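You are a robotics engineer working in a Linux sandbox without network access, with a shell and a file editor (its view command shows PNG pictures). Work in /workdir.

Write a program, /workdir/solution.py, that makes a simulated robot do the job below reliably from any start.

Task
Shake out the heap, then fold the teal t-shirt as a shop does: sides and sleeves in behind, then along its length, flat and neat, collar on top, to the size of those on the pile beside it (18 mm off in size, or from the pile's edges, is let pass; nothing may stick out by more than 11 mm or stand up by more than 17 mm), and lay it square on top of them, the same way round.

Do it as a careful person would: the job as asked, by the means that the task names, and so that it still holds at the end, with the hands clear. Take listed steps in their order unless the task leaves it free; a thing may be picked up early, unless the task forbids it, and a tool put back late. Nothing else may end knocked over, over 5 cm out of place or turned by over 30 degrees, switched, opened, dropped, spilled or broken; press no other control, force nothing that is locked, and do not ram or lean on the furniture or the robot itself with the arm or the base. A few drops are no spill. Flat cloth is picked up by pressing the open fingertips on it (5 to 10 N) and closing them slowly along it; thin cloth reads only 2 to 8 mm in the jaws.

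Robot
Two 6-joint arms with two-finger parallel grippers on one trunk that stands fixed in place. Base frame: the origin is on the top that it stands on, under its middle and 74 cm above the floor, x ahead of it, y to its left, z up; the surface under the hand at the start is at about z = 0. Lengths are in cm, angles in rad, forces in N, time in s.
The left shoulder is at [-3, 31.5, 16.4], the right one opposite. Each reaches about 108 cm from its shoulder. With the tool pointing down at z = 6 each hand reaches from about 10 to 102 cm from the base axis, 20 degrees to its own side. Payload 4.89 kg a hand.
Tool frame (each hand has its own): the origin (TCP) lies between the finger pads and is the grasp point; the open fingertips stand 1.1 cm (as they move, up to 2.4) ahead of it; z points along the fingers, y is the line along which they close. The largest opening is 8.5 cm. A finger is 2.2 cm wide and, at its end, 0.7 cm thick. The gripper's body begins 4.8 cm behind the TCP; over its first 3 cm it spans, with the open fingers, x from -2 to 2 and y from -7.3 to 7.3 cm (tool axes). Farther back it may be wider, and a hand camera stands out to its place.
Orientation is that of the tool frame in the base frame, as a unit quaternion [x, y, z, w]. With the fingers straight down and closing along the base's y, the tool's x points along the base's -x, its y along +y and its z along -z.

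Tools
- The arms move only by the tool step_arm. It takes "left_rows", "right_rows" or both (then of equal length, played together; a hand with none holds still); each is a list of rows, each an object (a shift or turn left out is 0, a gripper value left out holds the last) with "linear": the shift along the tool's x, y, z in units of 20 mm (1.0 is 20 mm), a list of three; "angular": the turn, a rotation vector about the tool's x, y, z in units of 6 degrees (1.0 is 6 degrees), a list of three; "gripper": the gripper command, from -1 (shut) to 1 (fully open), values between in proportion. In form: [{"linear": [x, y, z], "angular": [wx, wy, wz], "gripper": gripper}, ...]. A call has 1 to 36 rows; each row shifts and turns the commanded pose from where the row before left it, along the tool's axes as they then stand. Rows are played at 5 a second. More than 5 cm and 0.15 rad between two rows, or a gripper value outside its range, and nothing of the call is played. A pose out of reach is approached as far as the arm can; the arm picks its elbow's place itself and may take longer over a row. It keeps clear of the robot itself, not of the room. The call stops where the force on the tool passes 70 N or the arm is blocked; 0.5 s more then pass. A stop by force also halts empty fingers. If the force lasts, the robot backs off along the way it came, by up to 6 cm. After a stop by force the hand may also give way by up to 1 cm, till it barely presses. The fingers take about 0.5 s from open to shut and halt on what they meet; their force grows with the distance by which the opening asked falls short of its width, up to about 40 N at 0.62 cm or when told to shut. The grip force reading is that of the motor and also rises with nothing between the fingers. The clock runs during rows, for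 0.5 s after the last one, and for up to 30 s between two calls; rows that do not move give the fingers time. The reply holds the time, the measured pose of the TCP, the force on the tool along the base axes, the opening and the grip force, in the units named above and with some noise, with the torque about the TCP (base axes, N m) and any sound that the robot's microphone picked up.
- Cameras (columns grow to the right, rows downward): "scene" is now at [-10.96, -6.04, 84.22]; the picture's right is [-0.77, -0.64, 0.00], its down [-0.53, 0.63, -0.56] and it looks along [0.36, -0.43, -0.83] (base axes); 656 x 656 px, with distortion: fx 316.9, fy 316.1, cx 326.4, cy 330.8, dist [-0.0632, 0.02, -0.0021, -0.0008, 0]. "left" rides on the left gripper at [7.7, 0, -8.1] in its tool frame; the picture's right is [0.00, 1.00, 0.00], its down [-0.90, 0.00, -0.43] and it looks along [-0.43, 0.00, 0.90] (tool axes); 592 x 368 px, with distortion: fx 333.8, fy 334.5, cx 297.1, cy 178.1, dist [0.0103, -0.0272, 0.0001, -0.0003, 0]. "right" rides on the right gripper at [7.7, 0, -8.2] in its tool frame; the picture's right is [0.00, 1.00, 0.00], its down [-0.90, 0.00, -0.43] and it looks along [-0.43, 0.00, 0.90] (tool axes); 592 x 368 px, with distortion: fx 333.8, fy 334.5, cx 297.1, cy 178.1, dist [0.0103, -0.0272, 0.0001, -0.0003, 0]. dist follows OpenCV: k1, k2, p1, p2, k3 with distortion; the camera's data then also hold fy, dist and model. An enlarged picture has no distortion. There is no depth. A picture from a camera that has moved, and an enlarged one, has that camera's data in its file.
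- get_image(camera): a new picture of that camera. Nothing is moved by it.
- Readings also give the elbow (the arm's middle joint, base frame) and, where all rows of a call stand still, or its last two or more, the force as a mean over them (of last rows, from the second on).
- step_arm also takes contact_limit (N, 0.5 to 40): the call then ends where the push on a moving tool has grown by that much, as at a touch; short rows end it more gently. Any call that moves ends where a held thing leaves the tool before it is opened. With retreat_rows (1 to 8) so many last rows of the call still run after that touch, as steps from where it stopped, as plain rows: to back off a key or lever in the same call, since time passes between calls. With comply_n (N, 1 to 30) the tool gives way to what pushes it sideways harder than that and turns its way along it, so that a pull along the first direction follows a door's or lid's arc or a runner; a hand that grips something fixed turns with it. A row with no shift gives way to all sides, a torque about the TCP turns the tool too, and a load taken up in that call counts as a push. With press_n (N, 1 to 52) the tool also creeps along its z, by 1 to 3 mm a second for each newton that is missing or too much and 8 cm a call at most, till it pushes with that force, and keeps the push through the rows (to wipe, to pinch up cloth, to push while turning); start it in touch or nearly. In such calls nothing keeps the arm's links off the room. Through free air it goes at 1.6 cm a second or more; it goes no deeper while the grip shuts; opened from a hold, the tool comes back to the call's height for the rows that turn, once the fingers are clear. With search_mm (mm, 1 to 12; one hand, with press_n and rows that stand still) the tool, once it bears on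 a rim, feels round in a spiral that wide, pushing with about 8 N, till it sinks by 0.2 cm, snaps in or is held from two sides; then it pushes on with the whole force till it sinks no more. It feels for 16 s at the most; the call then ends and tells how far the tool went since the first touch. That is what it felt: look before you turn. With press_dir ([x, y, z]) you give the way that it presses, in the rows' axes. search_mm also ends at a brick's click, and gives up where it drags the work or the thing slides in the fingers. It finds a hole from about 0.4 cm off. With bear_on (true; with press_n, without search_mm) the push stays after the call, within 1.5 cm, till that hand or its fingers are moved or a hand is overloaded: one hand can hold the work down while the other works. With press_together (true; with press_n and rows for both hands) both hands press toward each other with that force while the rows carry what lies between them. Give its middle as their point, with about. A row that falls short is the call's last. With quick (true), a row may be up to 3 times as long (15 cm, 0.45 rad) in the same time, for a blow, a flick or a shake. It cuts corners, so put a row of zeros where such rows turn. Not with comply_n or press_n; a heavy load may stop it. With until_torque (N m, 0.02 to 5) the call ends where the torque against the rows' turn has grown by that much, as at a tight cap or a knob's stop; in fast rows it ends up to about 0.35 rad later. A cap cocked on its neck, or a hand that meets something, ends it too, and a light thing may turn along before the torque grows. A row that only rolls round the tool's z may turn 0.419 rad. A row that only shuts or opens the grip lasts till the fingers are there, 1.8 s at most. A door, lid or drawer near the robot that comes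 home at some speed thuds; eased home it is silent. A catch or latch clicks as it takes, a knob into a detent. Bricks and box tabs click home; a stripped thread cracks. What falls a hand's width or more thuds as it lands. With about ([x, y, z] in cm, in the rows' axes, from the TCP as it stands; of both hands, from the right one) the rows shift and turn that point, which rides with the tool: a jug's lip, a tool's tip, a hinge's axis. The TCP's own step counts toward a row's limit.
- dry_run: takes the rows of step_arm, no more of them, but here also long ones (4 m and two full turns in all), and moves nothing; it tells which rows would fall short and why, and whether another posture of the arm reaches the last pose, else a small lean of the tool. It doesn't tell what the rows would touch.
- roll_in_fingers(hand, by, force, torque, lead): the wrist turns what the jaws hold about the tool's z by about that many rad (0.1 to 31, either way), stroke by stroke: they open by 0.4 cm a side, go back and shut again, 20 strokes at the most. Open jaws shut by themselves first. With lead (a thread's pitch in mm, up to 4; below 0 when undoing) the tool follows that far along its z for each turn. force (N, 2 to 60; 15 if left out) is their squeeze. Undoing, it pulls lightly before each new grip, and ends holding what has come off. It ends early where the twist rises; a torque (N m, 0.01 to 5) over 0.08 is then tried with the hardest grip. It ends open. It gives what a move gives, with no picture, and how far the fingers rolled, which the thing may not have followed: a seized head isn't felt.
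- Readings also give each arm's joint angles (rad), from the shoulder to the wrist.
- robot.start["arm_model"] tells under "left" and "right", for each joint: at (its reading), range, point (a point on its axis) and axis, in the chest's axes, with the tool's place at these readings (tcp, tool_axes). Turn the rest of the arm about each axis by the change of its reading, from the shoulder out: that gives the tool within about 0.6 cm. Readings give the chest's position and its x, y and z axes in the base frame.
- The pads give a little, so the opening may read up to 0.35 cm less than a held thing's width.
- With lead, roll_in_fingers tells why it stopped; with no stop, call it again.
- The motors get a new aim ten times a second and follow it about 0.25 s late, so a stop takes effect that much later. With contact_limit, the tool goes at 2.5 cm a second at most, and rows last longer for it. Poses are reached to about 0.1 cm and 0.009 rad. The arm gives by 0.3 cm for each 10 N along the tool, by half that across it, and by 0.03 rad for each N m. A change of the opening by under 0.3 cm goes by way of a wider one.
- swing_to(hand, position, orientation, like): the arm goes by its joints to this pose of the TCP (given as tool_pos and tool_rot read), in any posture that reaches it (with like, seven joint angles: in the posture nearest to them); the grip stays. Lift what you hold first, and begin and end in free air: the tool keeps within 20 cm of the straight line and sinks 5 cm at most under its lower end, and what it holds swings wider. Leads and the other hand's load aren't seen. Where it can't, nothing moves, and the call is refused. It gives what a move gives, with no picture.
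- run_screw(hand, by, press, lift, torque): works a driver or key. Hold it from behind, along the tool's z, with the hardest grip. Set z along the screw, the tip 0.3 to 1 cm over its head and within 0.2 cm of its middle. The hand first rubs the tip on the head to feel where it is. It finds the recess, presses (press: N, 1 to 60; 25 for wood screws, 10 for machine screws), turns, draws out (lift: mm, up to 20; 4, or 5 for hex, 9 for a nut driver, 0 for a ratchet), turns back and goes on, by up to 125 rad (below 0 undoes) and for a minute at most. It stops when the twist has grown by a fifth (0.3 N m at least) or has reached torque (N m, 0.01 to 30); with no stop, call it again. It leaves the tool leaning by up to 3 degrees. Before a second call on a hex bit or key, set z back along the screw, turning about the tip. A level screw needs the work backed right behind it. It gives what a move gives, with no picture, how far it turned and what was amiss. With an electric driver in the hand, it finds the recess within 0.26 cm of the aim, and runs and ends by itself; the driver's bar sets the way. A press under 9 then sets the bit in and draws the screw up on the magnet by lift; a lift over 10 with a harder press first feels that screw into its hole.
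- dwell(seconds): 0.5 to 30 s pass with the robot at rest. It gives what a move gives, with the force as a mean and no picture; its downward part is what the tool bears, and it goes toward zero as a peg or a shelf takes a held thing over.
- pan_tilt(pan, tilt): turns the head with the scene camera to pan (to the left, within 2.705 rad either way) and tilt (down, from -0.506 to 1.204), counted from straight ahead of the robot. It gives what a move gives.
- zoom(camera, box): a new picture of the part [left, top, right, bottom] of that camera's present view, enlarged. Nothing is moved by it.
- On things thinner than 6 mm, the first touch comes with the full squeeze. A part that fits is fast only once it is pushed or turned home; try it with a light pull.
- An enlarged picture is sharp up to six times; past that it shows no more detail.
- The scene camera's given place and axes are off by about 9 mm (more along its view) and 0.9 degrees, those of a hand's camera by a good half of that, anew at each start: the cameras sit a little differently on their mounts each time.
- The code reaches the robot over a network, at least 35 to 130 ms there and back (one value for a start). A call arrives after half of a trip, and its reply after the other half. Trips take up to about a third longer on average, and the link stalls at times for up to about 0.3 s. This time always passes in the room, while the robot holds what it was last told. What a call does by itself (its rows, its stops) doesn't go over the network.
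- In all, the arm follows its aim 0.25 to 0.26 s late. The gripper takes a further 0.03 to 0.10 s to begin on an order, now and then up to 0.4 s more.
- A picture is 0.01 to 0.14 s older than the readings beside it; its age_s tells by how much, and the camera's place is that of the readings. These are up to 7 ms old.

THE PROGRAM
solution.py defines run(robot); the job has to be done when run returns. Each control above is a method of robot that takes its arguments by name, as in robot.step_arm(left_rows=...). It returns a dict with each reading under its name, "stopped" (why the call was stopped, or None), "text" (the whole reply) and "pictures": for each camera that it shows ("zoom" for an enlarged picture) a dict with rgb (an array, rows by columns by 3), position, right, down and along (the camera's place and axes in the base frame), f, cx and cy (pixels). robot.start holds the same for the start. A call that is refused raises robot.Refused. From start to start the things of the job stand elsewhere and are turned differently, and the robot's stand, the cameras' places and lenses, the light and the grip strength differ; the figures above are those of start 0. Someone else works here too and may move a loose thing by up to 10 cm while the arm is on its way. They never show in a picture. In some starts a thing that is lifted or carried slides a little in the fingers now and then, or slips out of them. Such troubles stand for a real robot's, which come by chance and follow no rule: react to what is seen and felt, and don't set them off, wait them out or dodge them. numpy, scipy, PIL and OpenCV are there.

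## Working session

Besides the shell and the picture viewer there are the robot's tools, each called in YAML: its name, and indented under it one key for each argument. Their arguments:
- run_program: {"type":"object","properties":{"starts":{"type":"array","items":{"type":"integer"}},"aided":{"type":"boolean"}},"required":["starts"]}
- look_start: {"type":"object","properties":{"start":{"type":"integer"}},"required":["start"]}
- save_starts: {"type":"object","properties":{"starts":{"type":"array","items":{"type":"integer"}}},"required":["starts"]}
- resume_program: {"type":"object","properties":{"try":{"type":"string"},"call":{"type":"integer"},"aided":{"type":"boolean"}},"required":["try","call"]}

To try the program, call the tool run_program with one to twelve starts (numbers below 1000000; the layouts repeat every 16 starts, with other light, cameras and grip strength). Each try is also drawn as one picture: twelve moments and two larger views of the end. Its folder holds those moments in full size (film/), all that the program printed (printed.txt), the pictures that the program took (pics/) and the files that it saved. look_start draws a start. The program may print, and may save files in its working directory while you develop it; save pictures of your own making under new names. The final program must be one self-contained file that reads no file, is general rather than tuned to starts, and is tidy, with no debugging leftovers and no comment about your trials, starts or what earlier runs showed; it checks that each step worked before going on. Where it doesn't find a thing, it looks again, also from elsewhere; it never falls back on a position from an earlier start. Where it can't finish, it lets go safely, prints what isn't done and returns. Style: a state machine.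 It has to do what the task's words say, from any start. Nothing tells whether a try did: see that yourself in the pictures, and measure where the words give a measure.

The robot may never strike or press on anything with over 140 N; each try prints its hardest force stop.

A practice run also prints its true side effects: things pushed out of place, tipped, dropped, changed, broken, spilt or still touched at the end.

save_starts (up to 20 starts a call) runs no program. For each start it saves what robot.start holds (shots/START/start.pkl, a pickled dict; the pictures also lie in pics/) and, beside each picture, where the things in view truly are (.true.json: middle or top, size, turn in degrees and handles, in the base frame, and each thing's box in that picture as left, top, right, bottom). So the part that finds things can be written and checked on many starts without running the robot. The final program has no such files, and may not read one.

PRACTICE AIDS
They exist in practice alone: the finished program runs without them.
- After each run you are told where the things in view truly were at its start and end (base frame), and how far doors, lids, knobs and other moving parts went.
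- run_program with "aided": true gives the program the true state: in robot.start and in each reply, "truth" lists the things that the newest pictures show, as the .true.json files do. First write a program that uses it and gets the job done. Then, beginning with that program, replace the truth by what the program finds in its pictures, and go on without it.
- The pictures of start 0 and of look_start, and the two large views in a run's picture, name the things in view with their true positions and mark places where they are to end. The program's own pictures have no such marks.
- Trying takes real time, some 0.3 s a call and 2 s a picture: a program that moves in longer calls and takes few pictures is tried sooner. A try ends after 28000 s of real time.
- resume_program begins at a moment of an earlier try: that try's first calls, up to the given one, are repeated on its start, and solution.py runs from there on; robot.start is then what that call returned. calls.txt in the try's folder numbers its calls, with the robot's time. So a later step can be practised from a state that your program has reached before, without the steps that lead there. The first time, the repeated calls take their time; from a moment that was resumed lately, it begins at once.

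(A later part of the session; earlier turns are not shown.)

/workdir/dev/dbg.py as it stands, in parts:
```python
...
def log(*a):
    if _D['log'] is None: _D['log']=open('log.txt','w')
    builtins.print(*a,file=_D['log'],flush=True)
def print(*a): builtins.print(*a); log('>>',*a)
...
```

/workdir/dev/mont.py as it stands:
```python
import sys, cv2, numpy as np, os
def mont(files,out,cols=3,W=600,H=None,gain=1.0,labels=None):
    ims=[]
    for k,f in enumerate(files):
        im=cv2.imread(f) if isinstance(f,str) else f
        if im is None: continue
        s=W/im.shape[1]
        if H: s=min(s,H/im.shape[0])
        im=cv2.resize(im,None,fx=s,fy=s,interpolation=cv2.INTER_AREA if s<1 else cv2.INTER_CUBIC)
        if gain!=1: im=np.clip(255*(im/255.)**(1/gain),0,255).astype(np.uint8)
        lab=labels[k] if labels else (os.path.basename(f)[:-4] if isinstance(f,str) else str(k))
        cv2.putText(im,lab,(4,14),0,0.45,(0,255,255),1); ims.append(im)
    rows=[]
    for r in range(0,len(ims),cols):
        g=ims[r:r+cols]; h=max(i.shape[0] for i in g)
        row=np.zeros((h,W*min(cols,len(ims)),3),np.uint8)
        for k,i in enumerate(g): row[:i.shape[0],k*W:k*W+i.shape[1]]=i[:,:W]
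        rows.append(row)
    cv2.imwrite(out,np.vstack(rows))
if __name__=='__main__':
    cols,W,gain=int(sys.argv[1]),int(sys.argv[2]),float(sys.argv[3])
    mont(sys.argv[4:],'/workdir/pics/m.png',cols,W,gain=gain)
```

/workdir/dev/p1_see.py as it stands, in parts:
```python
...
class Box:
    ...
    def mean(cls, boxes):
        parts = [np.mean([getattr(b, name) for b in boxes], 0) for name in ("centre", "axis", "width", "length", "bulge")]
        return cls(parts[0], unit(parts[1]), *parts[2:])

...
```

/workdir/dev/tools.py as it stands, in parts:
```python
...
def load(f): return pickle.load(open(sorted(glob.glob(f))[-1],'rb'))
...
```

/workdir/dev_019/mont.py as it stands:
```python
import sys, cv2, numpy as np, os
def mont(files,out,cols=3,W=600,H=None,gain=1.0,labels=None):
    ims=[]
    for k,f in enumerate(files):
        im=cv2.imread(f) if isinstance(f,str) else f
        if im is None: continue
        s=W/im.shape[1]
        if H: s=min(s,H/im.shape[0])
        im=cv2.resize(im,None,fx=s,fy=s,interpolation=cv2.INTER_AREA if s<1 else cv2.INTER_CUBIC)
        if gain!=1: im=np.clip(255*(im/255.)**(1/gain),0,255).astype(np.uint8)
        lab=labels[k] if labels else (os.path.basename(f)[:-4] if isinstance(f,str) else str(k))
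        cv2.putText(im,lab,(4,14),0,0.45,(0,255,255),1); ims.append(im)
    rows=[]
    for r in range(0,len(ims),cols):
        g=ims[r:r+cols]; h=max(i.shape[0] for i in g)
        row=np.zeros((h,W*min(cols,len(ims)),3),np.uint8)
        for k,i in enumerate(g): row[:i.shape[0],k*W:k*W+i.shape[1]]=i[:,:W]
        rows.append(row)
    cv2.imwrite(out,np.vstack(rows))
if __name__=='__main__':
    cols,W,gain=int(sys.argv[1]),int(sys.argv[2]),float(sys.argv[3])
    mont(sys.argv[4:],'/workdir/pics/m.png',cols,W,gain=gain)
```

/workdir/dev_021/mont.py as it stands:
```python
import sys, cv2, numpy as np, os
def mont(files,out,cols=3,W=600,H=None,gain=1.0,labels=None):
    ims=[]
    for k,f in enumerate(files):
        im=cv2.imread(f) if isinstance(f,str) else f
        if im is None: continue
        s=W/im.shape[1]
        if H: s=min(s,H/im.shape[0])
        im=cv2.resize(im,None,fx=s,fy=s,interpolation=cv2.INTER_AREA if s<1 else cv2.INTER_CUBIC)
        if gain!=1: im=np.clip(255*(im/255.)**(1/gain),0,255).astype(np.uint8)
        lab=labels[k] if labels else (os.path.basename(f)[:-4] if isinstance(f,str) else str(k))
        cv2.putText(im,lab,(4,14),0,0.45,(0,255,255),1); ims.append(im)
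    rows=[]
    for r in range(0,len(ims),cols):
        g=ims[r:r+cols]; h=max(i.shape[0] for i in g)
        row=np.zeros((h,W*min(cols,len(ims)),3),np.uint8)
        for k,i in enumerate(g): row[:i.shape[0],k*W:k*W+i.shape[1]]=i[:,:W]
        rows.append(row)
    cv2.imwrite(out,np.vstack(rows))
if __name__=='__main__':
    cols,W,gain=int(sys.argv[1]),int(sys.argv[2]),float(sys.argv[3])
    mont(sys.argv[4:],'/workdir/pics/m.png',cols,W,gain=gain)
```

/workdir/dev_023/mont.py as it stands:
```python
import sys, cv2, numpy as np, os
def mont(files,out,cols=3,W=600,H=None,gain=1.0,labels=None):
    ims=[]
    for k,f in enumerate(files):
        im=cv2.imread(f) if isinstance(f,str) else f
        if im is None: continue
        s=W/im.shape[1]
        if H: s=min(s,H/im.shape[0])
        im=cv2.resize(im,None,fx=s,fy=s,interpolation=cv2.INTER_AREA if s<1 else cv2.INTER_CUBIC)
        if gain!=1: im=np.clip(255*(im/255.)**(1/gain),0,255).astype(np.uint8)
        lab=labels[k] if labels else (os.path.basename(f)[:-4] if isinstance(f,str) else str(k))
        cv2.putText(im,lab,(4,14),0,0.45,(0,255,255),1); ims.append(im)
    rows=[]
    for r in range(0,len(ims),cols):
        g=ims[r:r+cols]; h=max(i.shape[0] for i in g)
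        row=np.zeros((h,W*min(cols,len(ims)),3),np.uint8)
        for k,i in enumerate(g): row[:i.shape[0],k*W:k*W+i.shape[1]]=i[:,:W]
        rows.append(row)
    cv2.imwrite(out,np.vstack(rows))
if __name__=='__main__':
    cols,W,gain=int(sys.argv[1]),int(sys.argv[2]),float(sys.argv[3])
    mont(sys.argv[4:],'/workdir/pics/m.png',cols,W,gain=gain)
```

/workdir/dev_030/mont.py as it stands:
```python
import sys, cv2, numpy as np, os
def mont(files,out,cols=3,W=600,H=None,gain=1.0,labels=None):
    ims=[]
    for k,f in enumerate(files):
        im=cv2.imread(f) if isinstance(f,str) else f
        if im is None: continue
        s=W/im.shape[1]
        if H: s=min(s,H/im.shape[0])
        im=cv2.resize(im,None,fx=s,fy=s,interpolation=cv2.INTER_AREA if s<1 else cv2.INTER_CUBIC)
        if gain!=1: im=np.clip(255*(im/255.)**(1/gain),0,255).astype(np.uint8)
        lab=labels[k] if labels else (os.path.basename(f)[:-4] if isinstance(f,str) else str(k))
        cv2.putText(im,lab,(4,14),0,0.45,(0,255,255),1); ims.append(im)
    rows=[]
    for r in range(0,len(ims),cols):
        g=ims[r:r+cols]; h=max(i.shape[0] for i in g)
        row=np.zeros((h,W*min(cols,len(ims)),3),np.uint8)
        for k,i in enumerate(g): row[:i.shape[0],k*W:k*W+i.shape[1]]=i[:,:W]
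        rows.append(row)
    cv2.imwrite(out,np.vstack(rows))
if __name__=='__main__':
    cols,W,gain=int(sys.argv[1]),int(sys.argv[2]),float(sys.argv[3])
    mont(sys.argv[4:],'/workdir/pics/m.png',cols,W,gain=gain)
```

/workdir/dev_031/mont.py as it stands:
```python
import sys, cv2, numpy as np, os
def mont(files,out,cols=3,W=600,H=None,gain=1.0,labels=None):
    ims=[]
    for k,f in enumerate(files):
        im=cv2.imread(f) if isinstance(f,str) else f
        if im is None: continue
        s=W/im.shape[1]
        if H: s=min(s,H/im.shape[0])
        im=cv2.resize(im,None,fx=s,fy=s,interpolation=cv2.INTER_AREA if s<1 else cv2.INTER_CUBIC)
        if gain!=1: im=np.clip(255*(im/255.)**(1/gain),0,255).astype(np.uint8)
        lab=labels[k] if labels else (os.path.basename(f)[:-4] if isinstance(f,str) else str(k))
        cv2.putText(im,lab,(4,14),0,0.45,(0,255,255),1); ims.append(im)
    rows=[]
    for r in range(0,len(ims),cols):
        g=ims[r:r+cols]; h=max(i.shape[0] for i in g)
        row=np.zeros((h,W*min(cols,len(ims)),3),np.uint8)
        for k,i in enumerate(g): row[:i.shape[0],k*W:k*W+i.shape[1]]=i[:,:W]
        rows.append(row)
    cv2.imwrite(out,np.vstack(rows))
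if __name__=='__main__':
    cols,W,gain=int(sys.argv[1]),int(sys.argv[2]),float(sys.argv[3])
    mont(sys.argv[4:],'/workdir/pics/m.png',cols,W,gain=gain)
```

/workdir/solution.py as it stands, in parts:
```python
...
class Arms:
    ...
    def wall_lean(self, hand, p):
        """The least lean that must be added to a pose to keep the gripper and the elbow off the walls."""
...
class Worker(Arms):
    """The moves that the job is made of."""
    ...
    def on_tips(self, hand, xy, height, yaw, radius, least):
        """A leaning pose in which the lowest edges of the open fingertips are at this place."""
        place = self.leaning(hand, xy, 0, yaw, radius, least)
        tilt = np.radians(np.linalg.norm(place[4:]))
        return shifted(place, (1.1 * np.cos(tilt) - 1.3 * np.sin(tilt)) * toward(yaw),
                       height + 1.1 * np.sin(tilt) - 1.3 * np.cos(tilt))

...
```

```bash
cd /workdir; cat > dev/t16.py <<'E'
import re,sys,glob,numpy as np
np.set_printoptions(precision=1,suppress=True,sign=' ',floatmode='fixed',linewidth=200)
def box(l):
    m=re.search(r'([\d.]+) x ([\d.]+) at \(([-\d.]+), ([-\d.]+)\) heading ([-\d]+)',l); return np.array(list(map(float,m.groups())))
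def hands(l):
    return np.array([list(map(float,re.match(r' ?(\S+) (\S+) (\S+) F (\S+) (\S+) (\S+) o(\S+) g(\S+)',p).groups())) for p in l.split('|')[1:]])
def tr(l): return np.array(eval(re.search(r'\[[^]]*\]',l).group()))[:2]
def rot(v,a): a=np.radians(a); return np.array([[np.cos(a),-np.sin(a)],[np.sin(a),np.cos(a)]])@v
R=[]
for d in sorted(sum((glob.glob('runs/%s_*'%r) for r in sys.argv[1:]),[])):
    L=open(d+'/log.txt').read().split('\n')
    for i in [k for k,l in enumerate(L) if re.match(r'>> \d+ s: stack$',l)]:
        B,A=L[:i][::-1],L[i:]
        f=lambda S,k:next((l for l in S if k in l),None)
        if not f(A,'on the pile:'): continue
        piece,pile,top=box(f(B,'folded shirt:')),box(f(B,'>>   pile:')),box(f(A,'on the pile:'))
        j=next(k for k,l in enumerate(A) if 'stack<run' in l); h0=hands(f(A[:j][::-1],'pinch<stack')); h1=hands(f(A,'release<stack'))
        a=lambda h:np.degrees(np.arctan2(*(h[0,:2]-h[1,:2])[::-1]))-90
        sw=a(h1)-a(h0); pred=h1[:,:2].mean(0)+rot(piece[2:4]-h0[:,:2].mean(0),sw)
        depth=rot(h0[:,:2].mean(0)-piece[2:4],-piece[4])[0]+piece[1]/2
        res=top[2:4]-pred
        near=rot(top[2:4]-h1[:,:2].mean(0),-top[4])[0]-top[1]/2
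        print(d[5:].replace('start','').ljust(8),'skew %4.1f'%(a(h0)-piece[4]),'dA %4.1f'%(top[4]-piece[4]-sw),'depth %.1f'%depth,'after %.1f'%-near,'resid',res,'L %.1f dL %4.1f'%(piece[1],top[1]-piece[1]),'open',h0[:,6],h1[:,6],'Fz',h1[:,5],'g',h1[0,7])
        R.append((a(h0)-piece[4],top[4]-piece[4]-sw,depth,res[0],res[1],top[1]-piece[1],h1[:,5].mean(),h1[:,6].mean(),h1[0,6]-h1[1,6],h1[0,5]-h1[1,5],h1[0,7]))
R=np.array(R); print('skew dA depth rx ry dL Fz open dopen dFz g'); print(R.mean(0),R.std(0)); print(np.corrcoef(R.T)[[1,3,4,5]])
E
python3 dev/t16.py 031 032
```

```text
031_171  skew  4.0 dA -5.9 depth 2.8 after 3.5 resid [-0.1 -0.8] L 24.0 dL  1.2 open [ 0.3  0.7] [ 0.3  0.7] Fz [ 2.8  5.8] g 36.0
031_76   skew  4.2 dA  0.7 depth 4.4 after 5.1 resid [-0.9 -0.2] L 25.9 dL -0.4 open [ 0.8  0.4] [ 0.8  0.4] Fz [ 7.3  1.3] g 44.0
031_77   skew  2.0 dA -0.7 depth 3.2 after 4.0 resid [-0.5 -0.0] L 23.6 dL  0.6 open [ 0.6  0.6] [ 0.6  0.6] Fz [ 1.0  2.4] g 42.0
031_78   skew -3.1 dA -2.0 depth 3.7 after 4.4 resid [-0.3 -0.4] L 23.7 dL  0.8 open [ 0.7  0.7] [ 0.7  0.6] Fz [ 3.0  2.3] g 36.0
031_79   skew -1.1 dA -0.0 depth 3.5 after 3.0 resid [ 1.2  0.3] L 23.7 dL  1.6 open [ 0.6  0.6] [ 0.6  0.5] Fz [ 4.4  2.2] g 34.0
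031_80   skew  1.3 dA  3.3 depth 3.2 after 3.2 resid [ 0.1  0.2] L 24.4 dL  0.0 open [ 0.5  0.5] [ 0.4  0.5] Fz [ 2.7  2.3] g 44.0
031_81   skew -7.6 dA -2.4 depth 4.6 after 4.2 resid [ 0.4 -0.6] L 25.0 dL -0.3 open [ 0.7  0.7] [ 0.7  0.7] Fz [ 2.1  1.1] g 25.0
031_82   skew -5.8 dA -0.4 depth 3.6 after 3.7 resid [ 0.3 -0.1] L 23.6 dL  0.7 open [ 0.8  0.7] [ 0.8  0.7] Fz [ 2.2  2.5] g 28.0
031_83   skew -4.2 dA -3.0 depth 3.5 after 3.4 resid [ 0.9 -0.4] L 23.4 dL  1.4 open [ 0.8  0.6] [ 0.8  0.6] Fz [ 6.8  2.3] g 24.0
031_84   skew  0.3 dA -2.4 depth 3.8 after 3.8 resid [ 0.3 -0.3] L 23.6 dL  0.6 open [ 0.8  0.8] [ 0.7  0.7] Fz [ 0.3  6.1] g 16.0
032_186  skew -4.1 dA -3.9 depth 3.6 after 4.9 resid [-1.3 -0.5] L 23.6 dL  0.1 open [ 0.9  0.7] [ 0.7  0.7] Fz [ 3.2  3.0] g 21.0
032_187  skew -0.1 dA  3.6 depth 3.1 after 3.0 resid [ 0.7  0.3] L 23.0 dL  1.1 open [ 0.6  0.3] [ 0.6  0.3] Fz [ 5.3  1.3] g 39.0
032_86   skew  0.5 dA -2.3 depth 3.5 after 4.0 resid [-0.7 -0.5] L 24.9 dL -0.4 open [ 0.6  0.7] [ 0.6  0.7] Fz [ 3.0  2.2] g 42.0
032_87   skew -5.3 dA  0.3 depth 3.7 after 4.1 resid [-0.1 -0.2] L 24.2 dL  0.6 open [ 0.6  0.5] [ 0.6  0.5] Fz [ 7.2  0.8] g 41.0
032_88   skew -0.3 dA -1.3 depth 3.3 after 3.9 resid [-0.6 -0.4] L 24.4 dL  0.1 open [ 0.6  0.6] [ 0.6  0.5] Fz [ 2.1  1.8] g 26.0
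032_89   skew  1.8 dA  2.0 depth 3.3 after 3.3 resid [ 0.6  0.4] L 23.6 dL  1.3 open [ 0.6  0.6] [ 0.5  0.6] Fz [ 1.7  2.9] g 27.0
032_92   skew -0.8 dA  1.4 depth 3.3 after 3.5 resid [ 0.0  0.3] L 23.9 dL  0.4 open [ 0.7  0.6] [ 0.7  0.6] Fz [ 4.0  5.9] g 22.0
032_93   skew  3.8 dA  1.0 depth 2.9 after 3.1 resid [-0.2  0.2] L 24.7 dL  0.1 open [ 0.6  0.7] [ 0.5  0.6] Fz [ 1.6  3.3] g 29.0
032_94   skew  3.0 dA  1.3 depth 3.0 after 3.6 resid [-0.1  0.3] L 23.3 dL  0.8 open [ 0.7  0.7] [ 0.6  0.6] Fz [ 1.7  3.1] g 43.0
032_97   skew  2.1 dA -1.6 depth 3.1 after 2.4 resid [ 0.4 -0.6] L 25.4 dL -0.6 open [ 0.3  0.6] [ 0.3  0.5] Fz [ 1.2  4.2] g 41.0
032_99   skew -5.0 dA  2.6 depth 2.6 after 2.1 resid [ 0.6  0.4] L 23.5 dL  0.2 open [ 0.7  0.2] [ 0.7  0.2] Fz [ 3.4  0.9] g 27.0
skew dA depth rx ry dL Fz open dopen dFz g
[-0.7 -0.5  3.4  0.0 -0.1  0.5  3.0  0.6  0.1  0.4 32.7] [ 3.5  2.4  0.5  0.6  0.4  0.6  0.9  0.1  0.2  3.0  8.6]
[[ 0.1  1.0 -0.2  0.3  0.9  0.0 -0.2 -0.5  0.5  0.3  0.3]
 [-0.2  0.3 -0.2  1.0  0.4  0.5  0.1 -0.3  0.2  0.0 -0.2]
 [ 0.1  0.9 -0.4  0.4  1.0  0.3 -0.1 -0.3  0.5  0.1  0.1]
 [-0.0  0.0 -0.3  0.5  0.3  1.0  0.3  0.1 -0.0  0.0 -0.2]]
```

```bash
cd /workdir; for s in 186 88; do echo == $s; awk '/on the pile:/{f=1} f' runs/032_start$s/log.txt | grep -v '^   pic' | cut -c1-200 | tail -32; done; ls runs/032_start186 | tail -14
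```

```text
== 186
#281 park<pick_up t 348.2 r2905 | 49.6 30.3 29.7 F 0.0 0.7 0.0 o8.52 g0 | 46.1 -19.9 42.0 F 0.5 -1.0 -0.3 o8.53 g0
#282 picture_from_above<close_look t 349.4 r2906 | 20.6 0.4 30.0 F 0.9 -0.2 -0.2 o8.53 g0
#284 reachable<can_pinch t 349.4 r2909 | 49.6 30.3 29.7 F -0.5 0.2 -0.3 o8.52 g0 | 20.6 0.4 30.0 F 0.9 -0.2 -0.2 o8.53 g0
    ! left hand would fall short: row 4, 5, 6, 7, 8 (row 4: the arm would meet the other arm; short by 2.6 cm and 0.105 rad; no clear posture reaches the last pose from here; it does with the tool tur
#285 reachable<can_pinch t 349.4 r2909 | 49.6 30.3 29.7 F -0.5 0.2 -0.3 o8.52 g0 | 20.6 0.4 30.0 F 0.9 -0.2 -0.2 o8.53 g0
    ! left hand would fall short: row 3, 4, 5 (row 3: the arm would meet the other arm; short by 2.3 cm and 0.052 rad; another posture of the arm reaches the last pose)
#286 reachable<can_pinch t 349.4 r2910 | 49.6 30.3 29.7 F -0.5 0.2 -0.3 o8.52 g0 | 20.6 0.4 30.0 F 0.9 -0.2 -0.2 o8.53 g0
    ! left hand would fall short: row 3, 4, 5 (row 3: the arm would meet the other arm; short by 2.6 cm and 0.052 rad; another posture of the arm reaches the last pose)
#287 reachable<can_pinch t 349.4 r2910 | 49.6 30.3 29.7 F -0.5 0.2 -0.3 o8.52 g0 | 20.6 0.4 30.0 F 0.9 -0.2 -0.2 o8.53 g0
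    ! left hand would fall short: row 4, 5, 6, 7 (row 4: the arm would meet the other arm; short by 8.1 cm and 0.279 rad; no clear posture reaches the last pose from here; it does with the tool turned
>>   setback: no corner of the shirt is in reach
>> 349 s: give_up
#288 let_go<give_up t 351.9 r2911 | 50.0 30.0 35.7 F 0.8 0.8 -0.3 o8.52 g0 | 20.6 0.5 36.1 F 0.3 -0.6 -0.6 o8.53 g0
#289 park<let_go t 353.1 r2912 | 46.5 19.8 42.1 F -0.4 -0.7 -0.4 o8.52 g0
#290 park<let_go t 354.5 r2913 | 46.6 -20.2 40.9 F 0.8 0.2 -0.2 o8.53 g0
#291 park<let_go t 355.3 r2914 | 46.1 20.0 42.1 F 0.3 -0.6 0.4 o8.52 g0 | 45.8 -20.0 42.3 F -0.2 0.5 0.6 o8.53 g0
#292 picture_from_above<close_look t 356.7 r2915 | 23.0 0.8 31.0 F -0.3 0.6 -0.2 o8.53 g0
#295 side_view<views t 358.9 r2921 | 42.8 -27.1 41.1 F -0.4 0.5 -0.1 o8.53 g0
#297 side_view<views t 360.7 r2923 | 42.9 26.1 42.0 F -0.2 0.4 0.3 o8.52 g0
#299 views<find t 362.6 r2926 | 42.9 26.1 42.0 F -0.1 -0.1 -0.4 o8.52 g0 | 42.8 -27.1 41.1 F 0.0 -0.1 -0.1 o8.53 g0
#301 views<find t 364.4 r2930 | 42.9 26.1 42.0 F 0.1 0.7 -0.1 o8.52 g0 | 42.8 -27.1 41.1 F 0.5 -0.4 -0.1 o8.53 g0
#302 views<find t 366.2 r2931 | 42.9 26.1 42.0 F -0.1 0.1 -0.6 o8.52 g0 | 42.8 -27.1 41.1 F 0.8 -0.1 -0.1 o8.53 g0
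#304 views<find t 368.0 r2935 | 42.9 26.1 42.0 F 0.0 -0.6 -0.8 o8.52 g0 | 42.8 -27.1 41.1 F 0.1 0.1 0.2 o8.53 g0
#305 drag<slide_pile t 370.3 r2941 | 24.6 4.6 6.1 F 0.3 0.0 -0.1 o8.53 g0
#306 drag<slide_pile t 372.6 r2976 | 24.9 4.5 3.7 F -0.7 0.8 2.3 o8.53 g0
    ! stopped in row 4 (right hand): the force on the tool changed by as much as was asked; the commanded pose now lies on the row's line, as far along as the tool got
#307 drag<slide_pile t 375.0 r3023 | 25.0 4.4 3.3 F 3.0 -1.7 31.9 o8.62 g2
#308 follow<drag t 379.1 r3167 | 32.6 -18.6 2.7 F 1.5 -0.4 1.7 o8.59 g0
    ! stops so far: 1, the hardest at 70 N
    ! stopped in row 18 (right hand): the force on the tool passed its limit at 70 N (the readings are from after the stop); the commanded pose is now the measured one
>>   setback: stopped in row 18 (right hand): the force on the tool passed its limit at 70 N (the readings are from after the stop); the commanded pose is now the measured one
>> Not done: the shirt is not folded and on the pile.
== 88
    ! left hand would fall short: row 4, 5, 6, 7 (row 4: the arm would meet the other arm; short by 3.4 cm and 0.122 rad; another posture of the arm reaches the last pose)
>>   setback: no corner of the shirt is in reach
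>> 376 s: recover
#278 let_go<recover t 378.6 r3177 | 50.0 30.1 35.9 F -0.2 0.8 0.6 o8.5 g0 | 27.3 -2.4 35.6 F 0.5 -0.1 -0.4 o8.52 g0
#279 park<let_go t 379.9 r3177 | 45.7 20.1 42.3 F 0.3 0.4 -1.0 o8.5 g0
#280 park<let_go t 381.1 r3178 | 45.3 -19.7 41.9 F 0.2 -0.1 -0.1 o8.52 g0
#281 park<let_go t 381.9 r3179 | 46.0 20.1 42.2 F 0.4 0.6 0.0 o8.5 g0 | 45.8 -19.9 41.9 F -0.7 0.9 -0.8 o8.52 g0
>> 382 s: inspect
>> 382 s: give_up
#282 let_go<give_up t 383.5 r3180 | 46.2 19.7 48.1 F -0.2 -0.1 -0.5 o8.5 g0 | 46.2 -20.1 47.7 F 0.5 0.6 0.3 o8.52 g0
#283 park<let_go t 384.4 r3181 | 45.9 19.7 41.8 F -0.1 -0.4 0.6 o8.5 g0
#284 park<let_go t 385.2 r3182 | 46.2 -20.1 42.1 F 0.1 0.6 -0.5 o8.52 g0
#285 park<let_go t 386.0 r3183 | 45.9 20.0 41.9 F -0.7 1.0 -0.6 o8.5 g0 | 46.1 -20.1 42.1 F 0.0 0.3 0.3 o8.52 g0
#286 picture_from_above<close_look t 387.2 r3184 | 28.6 0.3 29.9 F -0.5 -0.1 0.4 o8.52 g0
#289 side_view<views t 389.3 r3189 | 43.1 -26.6 41.8 F -0.2 -0.3 0.3 o8.52 g0
#291 side_view<views t 391.1 r3192 | 43.1 26.1 42.1 F -0.3 -0.6 -0.3 o8.5 g0
#293 views<find t 392.9 r3195 | 43.0 26.0 42.1 F 0.4 -0.2 -0.4 o8.5 g0 | 43.1 -26.6 41.8 F 0.1 -0.8 0.2 o8.52 g0
#295 views<find t 394.8 r3198 | 43.0 26.0 42.1 F 0.1 0.1 -0.4 o8.5 g0 | 43.1 -26.6 41.8 F 0.1 -0.5 0.6 o8.52 g0
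#296 views<find t 396.5 r3199 | 43.0 26.0 42.1 F -0.6 -0.3 0.6 o8.5 g0 | 43.1 -26.6 41.8 F -0.2 -0.4 -0.4 o8.52 g0
#298 views<find t 398.4 r3203 | 43.0 26.0 42.1 F -0.3 -0.4 -0.6 o8.5 g0 | 43.1 -26.6 41.8 F -0.6 0.1 -0.1 o8.52 g0
#299 drag<slide_pile t 400.2 r3208 | 32.0 0.1 5.9 F 0.8 -0.5 -0.5 o8.52 g0
#300 drag<slide_pile t 402.1 r3229 | 32.1 0.3 3.8 F -0.1 -0.4 3.3 o8.52 g0
    ! stopped in row 4 (right hand): the force on the tool changed by as much as was asked; the commanded pose now lies on the row's line, as far along as the tool got
#301 drag<slide_pile t 404.5 r3262 | 32.1 0.3 3.5 F 0.0 -2.5 31.8 o8.64 g0
#302 follow<drag t 411.0 r3341 | 49.0 -48.3 2.2 F -0.1 0.3 -1.2 o8.53 g0
#303 drag<slide_pile t 411.8 r3342 | 48.8 -48.3 6.1 F -0.4 -0.2 0.7 o8.53 g0
#304 drag<slide_pile t 412.6 r3342 | 48.8 -48.3 9.1 F 0.9 0.8 -0.5 o8.53 g0
#305 picture_from_above<close_look t 413.7 r3343 | 44.5 -47.9 29.6 F 0.5 0.1 -0.7 o8.53 g0
#308 picture_from_above<close_look t 415.8 r3347 | 30.2 1.7 30.2 F -0.2 0.6 -0.3 o8.53 g0
>>   pile: 13.0 x 24.3 at (27.6, 2.4) heading -10, bulge 4.7
>>   setback: the pile is partly covered
>> Not done: the shirt is not folded and on the pile.
081_views_s.jpg
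082_side_view_r.jpg
082_side_view_r.pkl
083_side_view_l.jpg
083_side_view_l.pkl
084_views_s.jpg
084_views_s.pkl
085_views_s.jpg
085_views_s.pkl
calls.txt
film.png
log.txt
printed.txt
solution.py
```

```bash
cd /workdir; awk '/return_pile/{f=1} f' runs/032_start87/log.txt | grep -v '^   pic' | cut -c1-200 | tail -36; echo; grep -h 'push<' runs/032_start{86,89,92,187}/log.txt | cut -c1-120 | head -44
```

```text
>> 222 s: return_pile
#148 park<return_pile t 225.5 r2191 | 46.1 19.8 41.9 F 0.4 -0.2 0.1 o8.52 g0 | 46.6 -19.4 41.9 F -0.3 0.0 -0.2 o8.52 g0
#149 profile<return_pile t 226.9 r2192 | 40.5 5.9 20.2 F 1.0 0.4 -0.3 o8.52 g0
#151 park<profile t 229.2 r2196 | 46.0 20.1 41.9 F -0.3 -1.1 0.5 o8.52 g0 | 46.3 -20.2 41.7 F -0.6 -0.4 -0.2 o8.52 g0
>> 229 s: push_aside
#152 push<push_pile t 231.8 r2198 | 25.3 10.3 0.1 F 0.2 -0.7 0.0 o8.04 g0
#153 push<push_pile t 233.6 r2200 | 25.3 10.2 -0.7 F -0.6 -0.3 0.3 o8.04 g1
    ! stopped in row 6 (right hand): the force on the tool changed by as much as was asked; the commanded pose now lies on the row's line, as far along as the tool got
#154 follow<push t 241.0 r2410 | 34.3 -57.4 -1.1 F 0.2 3.4 4.8 o8.22 g2
#155 push<push_pile t 242.7 r2425 | 34.4 -55.5 12.7 F 0.2 0.7 -0.1 o8.52 g0
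>> 243 s: find_stack
#156 picture_from_above<close_look t 244.3 r2426 | 36.0 -69.1 29.2 F -0.1 -0.4 0.4 o8.52 g0
>>   pile: 21.5 x 24.4 at (33.6, -67.9) heading -3, bulge 0.3
>> 244 s: return_pile
>> 244 s: push_along
#158 push<push_pile t 246.4 r2429 | 50.0 -68.9 -0.5 F 0.3 -0.5 -1.0 o8.05 g0
#159 push<push_pile t 247.6 r2429 | 50.0 -68.8 -0.6 F 0.3 0.9 0.2 o8.05 g0
    ! stopped in row 3 (right hand): the force on the tool changed by as much as was asked; the commanded pose now lies on the row's line, as far along as the tool got
#160 follow<push t 251.6 r2490 | 29.3 -67.6 0.4 F 5.5 -0.9 7.9 o8.24 g5
#161 push<push_pile t 253.2 r2502 | 31.5 -67.6 13.9 F 0.2 1.0 0.5 o8.52 g0
>> 253 s: find_stack
#162 picture_from_above<close_look t 254.2 r2503 | 17.5 -69.0 30.0 F -1.1 0.0 0.1 o8.52 g0
#164 picture_from_above<close_look t 255.3 r2506 | 19.1 -65.7 30.1 F 1.2 -0.6 -0.6 o8.52 g0
>>   pile: 21.5 x 24.5 at (16.4, -65.6) heading -9, bulge 0.3
>> 255 s: return_pile
>> 255 s: finish
  T end teal t-shirt [15.3,-65.1,5.4] [[7.5,-53.8,5.1],[3.1,-73.1,5.3],[25.9,-77.4,4.3],[30.6,-59.1,4.2]] 7.7
  T end folded orang [16.6,-65.2,3.1] [21.5,24.4,2.1] -99.0 0 [2.1,4.1]
  T end folded grey  [19.2,-66.6,1.0] [21.5,24.4,2.1] -100.0 0 [-0.2,2.2]
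#167 finish<finish t 256.9 r2511 | 29.2 -65.7 36.1 F -0.4 -0.6 0.3 o8.52 g0
>> Done: the folded shirt lies square on the pile.

#216 push<push_pile t 338.7 r3378 | 26.3 12.0 -0.0 F 0.3 -0.7 0.0 o8.03 g0
#217 push<push_pile t 340.1 r3379 | 26.2 12.0 -0.7 F -0.5 -0.6 1.2 o8.03 g1
#219 push<push_pile t 349.1 r3461 | 34.0 -51.5 13.7 F -0.6 -0.9 -0.1 o8.52 g0
#222 push<push_pile t 352.7 r3464 | 49.0 -67.2 0.0 F 0.5 0.5 0.9 o8.06 g0
#223 push<push_pile t 354.2 r3465 | 48.9 -67.3 -0.7 F 0.2 -1.1 0.5 o8.06 g0
#225 push<push_pile t 359.3 r3494 | 28.6 -64.2 13.3 F 0.0 0.7 -0.1 o8.5 g0
#215 push<push_pile t 343.4 r3102 | 25.4 12.7 -0.2 F -0.5 0.2 0.8 o8.0 g0
#216 push<push_pile t 344.9 r3103 | 25.4 12.7 -0.7 F 0.8 -0.4 1.1 o8.0 g0
#218 push<push_pile t 354.0 r3239 | 34.6 -52.0 13.6 F -0.5 -0.7 0.4 o8.53 g0
#221 push<push_pile t 357.8 r3245 | 50.3 -65.3 0.1 F -0.5 -0.2 -0.1 o7.98 g0
#222 push<push_pile t 359.4 r3246 | 50.2 -65.4 -0.7 F 0.5 0.2 0.9 o8.0 g0
#224 push<push_pile t 363.9 r3275 | 38.1 -64.4 13.4 F 0.4 0.8 -0.6 o8.5 g0
#276 push<push_pile t 419.4 r3737 | 31.1 14.9 -0.1 F 0.3 0.4 -0.1 o8.05 g0
#277 push<push_pile t 420.7 r3738 | 31.1 14.9 -0.7 F 0.3 0.1 0.9 o8.05 g0
#279 push<push_pile t 429.7 r3832 | 34.2 -62.9 13.7 F 0.3 1.1 -0.1 o8.56 g0
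#282 push<push_pile t 433.3 r3835 | 50.0 -75.9 -0.1 F -0.6 0.0 1.0 o7.99 g0
#283 push<push_pile t 434.7 r3836 | 50.0 -76.0 -0.7 F -0.4 0.9 1.1 o8.01 g0
#285 push<push_pile t 440.1 r3865 | 26.8 -76.3 13.4 F 0.2 -0.6 -0.1 o8.53 g0
#142 push<push_pile t 213.2 r2064 | 25.4 13.9 -0.2 F -1.0 0.3 -0.5 o8.07 g0
#143 push<push_pile t 214.4 r2065 | 25.5 13.9 -0.7 F 1.0 0.3 1.3 o8.07 g0
#145 push<push_pile t 219.6 r2134 | 27.0 -8.2 13.6 F 0.9 -0.7 0.7 o8.53 g0
#148 push<push_pile t 223.6 r2140 | 42.6 -20.4 -0.0 F 0.3 1.1 -1.7 o8.03 g0
#149 push<push_pile t 225.1 r2140 | 42.8 -20.5 -0.7 F -0.2 -0.7 1.3 o8.03 g0
#151 push<push_pile t 230.7 r2239 | 16.8 -19.6 13.2 F 0.5 0.1 0.0 o8.52 g0
```

```bash
cd /workdir; for d in runs/031_* runs/032_*; do grep -q 'follow<push' $d/log.txt || continue; echo "$(basename $d): $(grep -h 'follow<push' $d/log.txt | cut -d'|' -f2 | tr '\n' ';') $(grep -h 'T end folded' $d/log.txt | sed 's/.*folded//' | awk '{print $2,$4}' | tr '\n' ' ')"; done | cut -c1-230; ls runs/032_start87 | grep -v pkl | tail -14; ls runs/032_start87/film 2>/dev/null | head -20
```

```text
031_start77:  37.2 -51.7 0.3 F 0.0 3.6 9.5 o8.34 g6; 32.8 -62.1 -0.7 F 9.8 -3.2 -0.4 o8.13 g0; [21.1,-60.6,2.8] -96.0 [20.4,-58.1,1.0] -94.0 
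031_start78:  35.0 -53.6 -0.4 F 0.5 0.6 0.8 o8.02 g1; 36.4 -60.4 -0.4 F 0.5 -0.1 0.2 o8.02 g0; 31.5 -70.7 -0.6 F 1.3 -0.2 0.2 o8.03 g0; [18.1,-70.7,3.1] -87.0 [19.5,-70.9,1.0] -87.0 
031_start82:  36.9 -54.9 -0.3 F -0.3 -0.4 0.4 o8.04 g0; 33.2 -65.1 -0.5 F 0.7 -1.3 -0.8 o8.01 g0; [19.9,-65.4,3.1] -86.0 [21.1,-65.5,1.0] -87.0 
031_start84:  35.3 -55.9 -0.7 F 0.6 1.3 4.3 o8.08 g2; 36.7 -64.4 -0.5 F -0.2 0.8 0.1 o7.99 g0; 21.4 -76.6 -0.5 F 0.9 -1.1 -0.6 o8.0 g0; [8.4,-73.4,3.1] -92.0 [9.1,-74.2,1.0] -93.0 
032_start187:  26.9 -10.1 -0.5 F -0.5 1.8 -0.1 o8.07 g1; 15.0 -20.0 -0.4 F 0.4 -0.4 0.6 o8.03 g0; [2.0,-21.6,3.1] -85.0 [3.2,-21.8,1.0] -88.0 
032_start86:  34.1 -53.4 -0.3 F -0.4 0.5 -0.2 o8.03 g0; 26.7 -64.4 -0.5 F 1.2 0.3 0.3 o8.06 g0; [13.4,-62.4,3.1] -87.0 [14.6,-62.6,1.0] -88.0 
032_start87:  34.3 -57.4 -1.1 F 0.2 3.4 4.8 o8.22 g2; 29.3 -67.6 0.4 F 5.5 -0.9 7.9 o8.24 g5; [16.6,-65.2,3.1] -99.0 [19.2,-66.6,1.0] -100.0 
032_start89:  34.7 -54.3 -0.3 F -0.2 0.7 0.0 o8.0 g0; 36.2 -64.7 -0.6 F 0.8 1.0 0.2 o8.0 g0; [22.9,-65.6,3.1] -87.0 [24.0,-65.8,1.0] -89.0 
032_start92:  34.2 -64.9 -0.4 F -0.4 -1.3 0.9 o8.05 g0; 24.8 -76.4 -0.5 F 1.3 -0.9 0.1 o8.01 g1; [11.6,-76.2,3.1] -91.0 [12.4,-76.9,1.0] -93.0 
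032_start93:  34.3 -52.1 -0.5 F -0.2 -0.8 -0.6 o7.99 g0; 31.8 -62.4 -0.5 F 1.2 0.7 1.0 o8.01 g0; [18.4,-62.7,3.1] -86.0 [19.8,-62.8,1.0] -88.0 
032_start94:  34.3 -60.8 -1.5 F -1.6 4.4 7.0 o8.39 g3; 30.6 -70.8 -0.3 F 0.6 -0.3 0.3 o8.04 g0; [17.5,-71.6,3.1] -86.0 [18.6,-71.9,1.0] -87.0 
032_start97:  34.2 -52.0 -0.4 F -0.7 0.8 0.6 o8.03 g0; 33.2 -62.4 -0.7 F 2.3 0.2 4.3 o8.04 g1; [19.1,-62.3,3.1] -87.0 [21.2,-62.5,1.0] -87.0 
032_start99:  34.1 -52.5 -0.6 F 0.0 0.0 -0.1 o7.98 g0; 35.8 -64.0 -0.6 F 0.9 0.1 1.8 o8.02 g1; [22.4,-63.5,3.1] -93.0 [23.3,-64.3,1.0] -94.0 
046_stack_stack_s.jpg
047_stack_release_s.jpg
048_above_r.jpg
049_above_r.jpg
050_profile_l.jpg
051_above_r.jpg
052_above_r.jpg
053_above_r.jpg
054_end_r.jpg
calls.txt
film.png
log.txt
printed.txt
solution.py
```

```bash
cd /workdir; cat > dev/t17.py <<'E'
import sys,glob,pickle,numpy as np
for d in sys.argv[1:]:
    print(d); last=None
    for f in sorted(glob.glob('runs/%s/*.pkl'%d)):
        try: p=pickle.load(open(f,'rb'))
        except Exception: continue
        T={t['name'].split()[1][:4]:t for t in p['truth'] or [] if t['name'].startswith('folded')}
        if len(T)==2:
            g=lambda t:[v for k,v in t.items() if k not in('name','box')]
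            o,r=g(T['oran']),g([t for k,t in T.items() if k!='oran'][0])
            a=np.radians(o[2]+90); dv=np.array(o[0][:2])-r[0][:2]; dv=np.array([[np.cos(a),np.sin(a)],[-np.sin(a),np.cos(a)]])@dv
            s='%s top-lower %.1f %.1f dA %d'%(o[0],*dv,o[2]-r[2])
            if s[:14]!=last: print('  ',f.split('/')[-1][:16],s)
            last=s[:14]
E
python3 dev/t17.py 032_start97 032_start87 032_start94 032_start99 032_start187 032_start92 031_start77
```

```text
032_start97
   005_above_r.pkl [19.2, -62.9, 3.1] top-lower -1.4 0.2 dA 3
   044_above_r.pkl [43.0, -48.5, 3.1] top-lower -0.9 1.1 dA 3
   045_above_r.pkl [24.6, 0.3, 3.1] top-lower -0.9 0.8 dA 2
   053_above_r.pkl [23.9, 0.4, 3.1] top-lower -1.6 0.9 dA 2
   060_above_r.pkl [32.2, -62.2, 3.1] top-lower -1.8 0.8 dA 0
   061_above_r.pkl [19.1, -62.3, 3.1] top-lower -2.1 0.3 dA 0
032_start87
   005_above_r.pkl [15.5, -68.5, 3.1] top-lower -1.3 0.2 dA 3
   039_above_r.pkl [43.0, -47.4, 3.1] top-lower -0.9 0.9 dA 3
   040_above_r.pkl [26.5, -3.5, 3.1] top-lower -1.3 0.5 dA 2
   048_above_r.pkl [26.0, -3.6, 3.1] top-lower -1.8 0.5 dA 3
   051_above_r.pkl [33.6, -67.6, 3.1] top-lower -1.3 0.8 dA 1
   052_above_r.pkl [16.6, -65.2, 3.1] top-lower -2.8 1.0 dA 1
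032_start94
   006_above_r.pkl [16.3, -71.4, 3.1] top-lower -1.4 0.2 dA 2
   051_above_r.pkl [43.0, -47.9, 3.1] top-lower -0.8 0.8 dA 3
   052_above_r.pkl [28.3, 1.6, 3.1] top-lower -0.8 0.8 dA 3
   065_above_r.pkl [33.1, -70.9, 3.1] top-lower -0.7 0.9 dA 1
   066_above_r.pkl [17.5, -71.6, 3.1] top-lower -1.1 0.4 dA 1
032_start99
   005_above_r.pkl [23.4, -63.7, 3.1] top-lower -1.0 1.3 dA 2
   040_above_r.pkl [43.9, -48.4, 3.1] top-lower -0.9 1.0 dA 3
   041_above_r.pkl [27.3, -0.4, 3.1] top-lower -0.9 0.7 dA 3
   043_above_r.pkl [25.9, 0.3, 3.1] top-lower -1.0 0.7 dA 3
   056_above_r.pkl [33.0, -62.8, 3.1] top-lower -1.1 0.8 dA 0
   057_above_r.pkl [22.4, -63.5, 3.1] top-lower -0.9 0.8 dA 1
032_start187
   005_above_r.pkl [1.4, -20.6, 3.1] top-lower -1.4 0.2 dA 2
   007_above_r.pkl [40.9, -37.5, 3.1] top-lower -0.9 1.0 dA 2
   037_above_r.pkl [24.6, 0.7, 3.1] top-lower -1.0 1.1 dA 2
   048_above_r.pkl [25.7, -20.6, 3.1] top-lower -1.0 0.7 dA 2
   049_above_r.pkl [2.0, -21.6, 3.1] top-lower -1.2 0.3 dA 3
032_start92
   006_above_r.pkl [11.4, -75.8, 3.1] top-lower -1.0 1.1 dA 2
   068_above_r.pkl [43.6, -47.8, 3.1] top-lower -0.9 0.9 dA 2
   069_above_r.pkl [31.0, 1.6, 3.1] top-lower -1.0 0.7 dA 3
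   077_above_r.pkl [31.0, 1.5, 3.1] top-lower -1.0 0.6 dA 3
   084_above_r.pkl [33.6, -75.3, 3.1] top-lower -0.9 0.9 dA 1
   085_above_r.pkl [11.6, -76.2, 3.1] top-lower -0.8 0.7 dA 2
031_start77
   005_above_r.pkl [17.6, -60.3, 3.1] top-lower -1.4 0.3 dA 3
   056_above_r.pkl [25.0, 2.2, 3.1] top-lower -0.5 1.0 dA 3
   064_profile_l.pk [24.5, 2.3, 3.1] top-lower -0.9 1.0 dA 2
   067_above_r.pkl [33.1, -62.0, 3.1] top-lower -0.1 -2.1 dA -2
   069_above_r.pkl [21.1, -60.6, 2.8] top-lower 1.0 -2.4 dA -2
```

```bash
cd /workdir; sed -n '152,161p' runs/032_start87/calls.txt | cut -c1-300; grep -h 'table ends' runs/032_start{87,94,97,92,86}/log.txt runs/031_start77/log.txt; cat dev/m9.py | head -60
```

```text
152 231.8 s step_arm
153 233.6 s step_arm
154 241.0 s step_arm
155 242.7 s step_arm
156 244.3 s step_arm
157 244.4 s get_image
158 246.4 s step_arm
159 247.6 s step_arm
160 251.6 s step_arm
161 253.2 s step_arm
>>   table ends at x 72.6 and y -90.2
>>   table ends at x 72.9 and y -90.8
>>   table ends at x 68.1 and y -86.5
>>   table ends at x 72.6 and y -99.0
>>   table ends at x 72.2 and y -80.5
>>   table ends at x 72.8 and y -81.5
import os,sys; os.makedirs('/tmp/mk'+sys.argv[1],exist_ok=True); os.chdir('/tmp/mk'+sys.argv[1]); os.system('rm -f *.jpg *.pkl')
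exec(open('/workdir/dev/mock.py').read()); exec(open('/workdir/solution.py').read())
exec(open('/workdir/dev/arm.py').read(),G:={})
CASES={'a':dict(heap=(37,-28),pile=(17.6,-60.3,8),wall=72,side=-80),'b':dict(heap=(26,0),pile=(-1.7,-21.5,5),wall=62,side=-51.3),'c':dict(heap=(27,-42),pile=(11,-76,-17),wall=66,side=-95),'d':dict(heap=(29,-26),pile=(23,-64,-6),wall=66,side=-83)}
W=dict(CASES[sys.argv[1]]); W['pile']=np.array(W['pile'],float); W.update(z=2,planet=None,front=[True,False],hang=False)
t=np.linspace(0,2*np.pi,30,endpoint=False); blob=np.c_[10*np.cos(t),10*np.sin(t)]; blob[22]*=1.4; W['shirt']=[blob+W['heap']]
def rect(c,a,w,l): return np.array([c+turned(np.array([i*l/2,j*w/2]),np.radians(a)) for i,j in((1,1),(1,-1),(-1,-1),(-1,1))])
def lie(q):
    P=np.vstack([np.linspace(a,b,20,endpoint=False) for a,b in zip(PATTERN,np.roll(PATTERN,-1,0))]); w,d=laid(np.array(q,float),P); n=turned(X,q[3])
    raw=turned(P,q[2])+q[:2]; return [raw-np.minimum(d,0)[:,None]*n, w-np.maximum(d,0)[:,None]*n]
ref=pickle.load(open('/workdir/runs/017_start13/001_flat_s.pkl','rb')); st=dict(pickle.load(open('/workdir/shots/0/start.pkl','rb')),text='',stopped=None)
full=pickle.load(open('/workdir/runs/007_start13/01_start.pkl','rb'))
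def pics(cam,box):
    if cam=='scene': p={k:v for k,v in (ref if box else full).items() if k not in('truth','read')}; p['dist']=None; H,Wd=p['rgb'].shape[:2]
    else:
        x,R=M.P[cam]; p=dict(position=x+R@[7.7,0,-8.15],right=R@[0,1,0],down=R@[-.903,0,-.43],along=R@[-.43,0,.903],f=334.,cx=297.,cy=178.); H,Wd=368,592
    u,v=np.meshgrid(np.arange(Wd),np.arange(H)); d=((u-p['cx'])/p['f'])[...,None]*p['right']+((v-p['cy'])/p.get('fy',p['f']))[...,None]*p['down']+p['along']
    P=p['position']+d*(-p['position'][2]/np.minimum(d[...,2],-1e-3))[...,None]
    im=np.empty((H,Wd,3),np.uint8); im[:]=(170,150,116); im[(P[...,0]<W['wall'])&(P[...,1]>W['side'])&(P[...,1]<75)]=(190,150,98)
    def fill(poly,z,c):
        if len(poly)<9: poly=np.vstack([np.linspace(a,b,20,endpoint=False) for a,b in zip(poly,np.roll(poly,-1,0))])
        Q=np.c_[poly,np.full(len(poly),z)]-p['position']; zz=np.maximum(Q@p['along'],2)
        uv=np.c_[p['f']*(Q@p['right'])/zz+p['cx'],p.get('fy',p['f'])*(Q@p['down'])/zz+p['cy']]
        uv=uv[Q@p['along']>2]
        if len(uv)>2: cv2.fillPoly(im,[np.round(uv*16).astype(np.int32)],c,shift=4)
    c,a=W['pile'][:2],W['pile'][2]; fill(rect(c,a,21,23.7),3.1,(185,108,50)); fill(rect(c+7*toward(a),a,8,0.6),4.1,(150,88,40))
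    for poly in W['shirt']: fill(poly,W['z'],(66,110,98))
    if W['planet'] is not None and not(box and box[1]==20): fill(blob*.25+W['planet'],W['z'],(200,165,60))
    if box and box[1]==20 and W['hang']: fill(blob*.25+W['shirt'][0].mean(0),W['z'],(200,165,60))
    return dict(p,rgb=im)
M=Mock(st,pics); _out=M.out; Q={'left':G['L'].at.copy(),'right':G['Rr'].at.copy()}; done=[0]
def out():
    worst={}
    for T in M.trace[done[0]:]:
        pts={}
        for A in(G['L'],G['Rr']):
            x,R=T[A.h]; q,e=A.ik(x,R,Q[A.h],25); Q[A.h]=q; _,_,P,Ax=A.fk(q); g=3.9+3.4*M.o[A.h+'_opening']/8.5 if 0 else 6.4+.9*M.o[A.h+'_opening']/8.5
            n=Ax[1]*np.sign(Ax[1]@(P[5]-P[0])); hv=lambda p:p-n*(n@(p-P[0]))
            balls=[(hv(P[2])+13.8*n,6.5),(hv(P[2]),7),(hv(P[3]),5),(P[5],5),(x-18*R[:,2],4.5),(x+R@[7.7,0,-8.2],2),(x+R@[0,g-1,-7],1),(x+R@[0,1-g,-7],1)]
            bad={'ik':0.3-e,'wall':min(W['wall']+2-b[0]-r for b,r in balls)-.5,'side':min(b[1]-r-W['side']+2 for b,r in balls)-1.5,'q6':(3.0-abs(q[5]))*57,'cam':x[2]+(R@[7.7,0,-8.2])[2]-6.5,'rad':np.linalg.norm(P[5][:2]-P[0][:2])-22.5}
            for k,v in bad.items():
                if v<0 and v<worst.get((A.h,k),(0,))[0]: worst[A.h,k]=(round(v,1),x.round(0))
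            seg=lambda a,b,r,nm:[(a+(b-a)*t,r,nm) for t in np.linspace(0,1,7)]
            sh=np.r_[P[0][:2],16.3]; pts[A.h]=seg(sh,sh+14*n,6.3,'hous')+seg(sh+13.8*n,hv(P[2])+13.8*n,5.5,'upper')+seg(hv(P[2]),hv(P[3]),4.5,'fore')+seg(P[5],x-9*R[:,2],4.3,'wrist')+seg(x-9*R[:,2],x,2,'fing')+[(balls[5][0],2.3,'cam'),(*balls[6],'kn'),(*balls[7],'kn')]
            mast=seg(np.array([-1,0,0.]),np.array([-6,0,60.]),4,'mast')+seg(np.array([-1,0,12.]),np.array([4,0,12.]),3,'plate')
            v=min((np.linalg.norm(a-b)-r-s_-.5,m,k) for a,r,m in pts[A.h][21:] for b,s_,k in mast+pts[A.h][:14])
            if v[0]<0 and v[0]<worst.get((A.h,'self'),(0,))[0]: worst[A.h,'self']=(round(v[0],1),v[1:],x.round(0))
        Lp,Rp=(np.array([np.r_[a,r] for a,r,_ in pts[h]]) for h in HANDS); D=np.linalg.norm(Lp[:,None,:3]-Rp[:,:3],axis=-1)-Lp[:,3:]-Rp[:,3]-1; i,j=np.unravel_index(D.argmin(),D.shape)
        if D.min()<worst.get(('both','gap'),(0,))[0]: worst['both','gap']=(round(D.min(),1),pts['left'][i][2],pts['right'][j][2],T['left'][0].round(0),T['right'][0].round(0))
    for k,v in worst.items(): log('XX',_D.get('state'),*k,*v)
    done[0]=len(M.trace)
    for h in Q: M.o[h+'_joint angles']=list(np.insert(Q[h],2,0))
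    return _out()
M.out=out; _step=M.step_arm
def step(contact_limit=None,**k):
    if contact_limit:
        n=len(k.get('left_rows') or k['right_rows']); keep=3 if 'left_rows' not in k else int(n*.55)
        k={a:v[:keep] for a,v in k.items()}
    return _step(**k)
M.step_arm=step
```

```bash
cd /workdir; cat > dev/t18.py <<'E'
import sys,pickle,os; sys.path.insert(0,'/workdir'); os.chdir('/tmp')
from solution import *
import builtins; print=builtins.print
class R: start=pickle.load(open('/workdir/shots/0/start.pkl','rb'))
w=Worker(R); w.wall=72.5
for side,pts in ((90.2,[(34.3,-57.4,90),(34.3,-45,90),(40,-68,0),(29.3,-67.6,0)]),(90.8,[(34.3,-60.8,90),(30.6,-70.8,0)]),(81.5,[(37.2,-51.7,90),(32.8,-62,0)]),(86.5,[(34.2,-52,90),(33.2,-62.4,0)]),(80.5,[(34.1,-53.4,90),(26.7,-64.4,0)])):
    w.side_wall['right']=side
    for x,y,yaw in pts:
        p=w.on_tips('right',np.array([x,y]),0,yaw,25,19); print(side,x,y,yaw,p.round(1),w.wall_lean('right',p))
E
python3 dev/t18.py; python3 dev/mont.py 3 600 1 runs/032_start87/051_above_r.jpg runs/032_start87/052_above_r.jpg runs/032_start94/065_above_r.jpg; python3 -c "
from PIL import Image; print(Image.open('/workdir/runs/032_start87/film.png').size)"
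```

```text
90.2 34.3 -57.4 90 [ 34.3 -56.8  -0.9  90.    0.   19. ] [0. 0.]
90.2 34.3 -45 90 [ 34.3 -44.4  -0.9  90.    0.   19. ] [0. 0.]
90.2 40 -68 0 [ 40.6 -68.   -0.9   0.   19.    0. ] [0. 0.]
90.2 29.3 -67.6 0 [ 29.9 -67.6  -0.9   0.   19.    0. ] [0. 0.]
90.8 34.3 -60.8 90 [ 34.3 -60.2  -0.9  90.    0.   19. ] [0. 0.]
90.8 30.6 -70.8 0 [ 31.2 -70.8  -0.9   0.   19.    0. ] [0. 0.]
81.5 37.2 -51.7 90 [ 37.2 -51.1  -0.9  90.    0.   19. ] [0. 0.]
81.5 32.8 -62 0 [ 33.4 -62.   -0.9   0.   19.    0. ] [0. 0.]
86.5 34.2 -52 90 [ 34.2 -51.4  -0.9  90.    0.   19. ] [0. 0.]
86.5 33.2 -62.4 0 [ 33.8 -62.4  -0.9   0.   19.    0. ] [0. 0.]
80.5 34.1 -53.4 90 [ 34.1 -52.8  -0.9  90.    0.   19. ] [0. 0.]
80.5 26.7 -64.4 0 [ 27.3 -64.4  -0.9   0.   19.    0. ] [0. 0.]
(1280, 1000)
```

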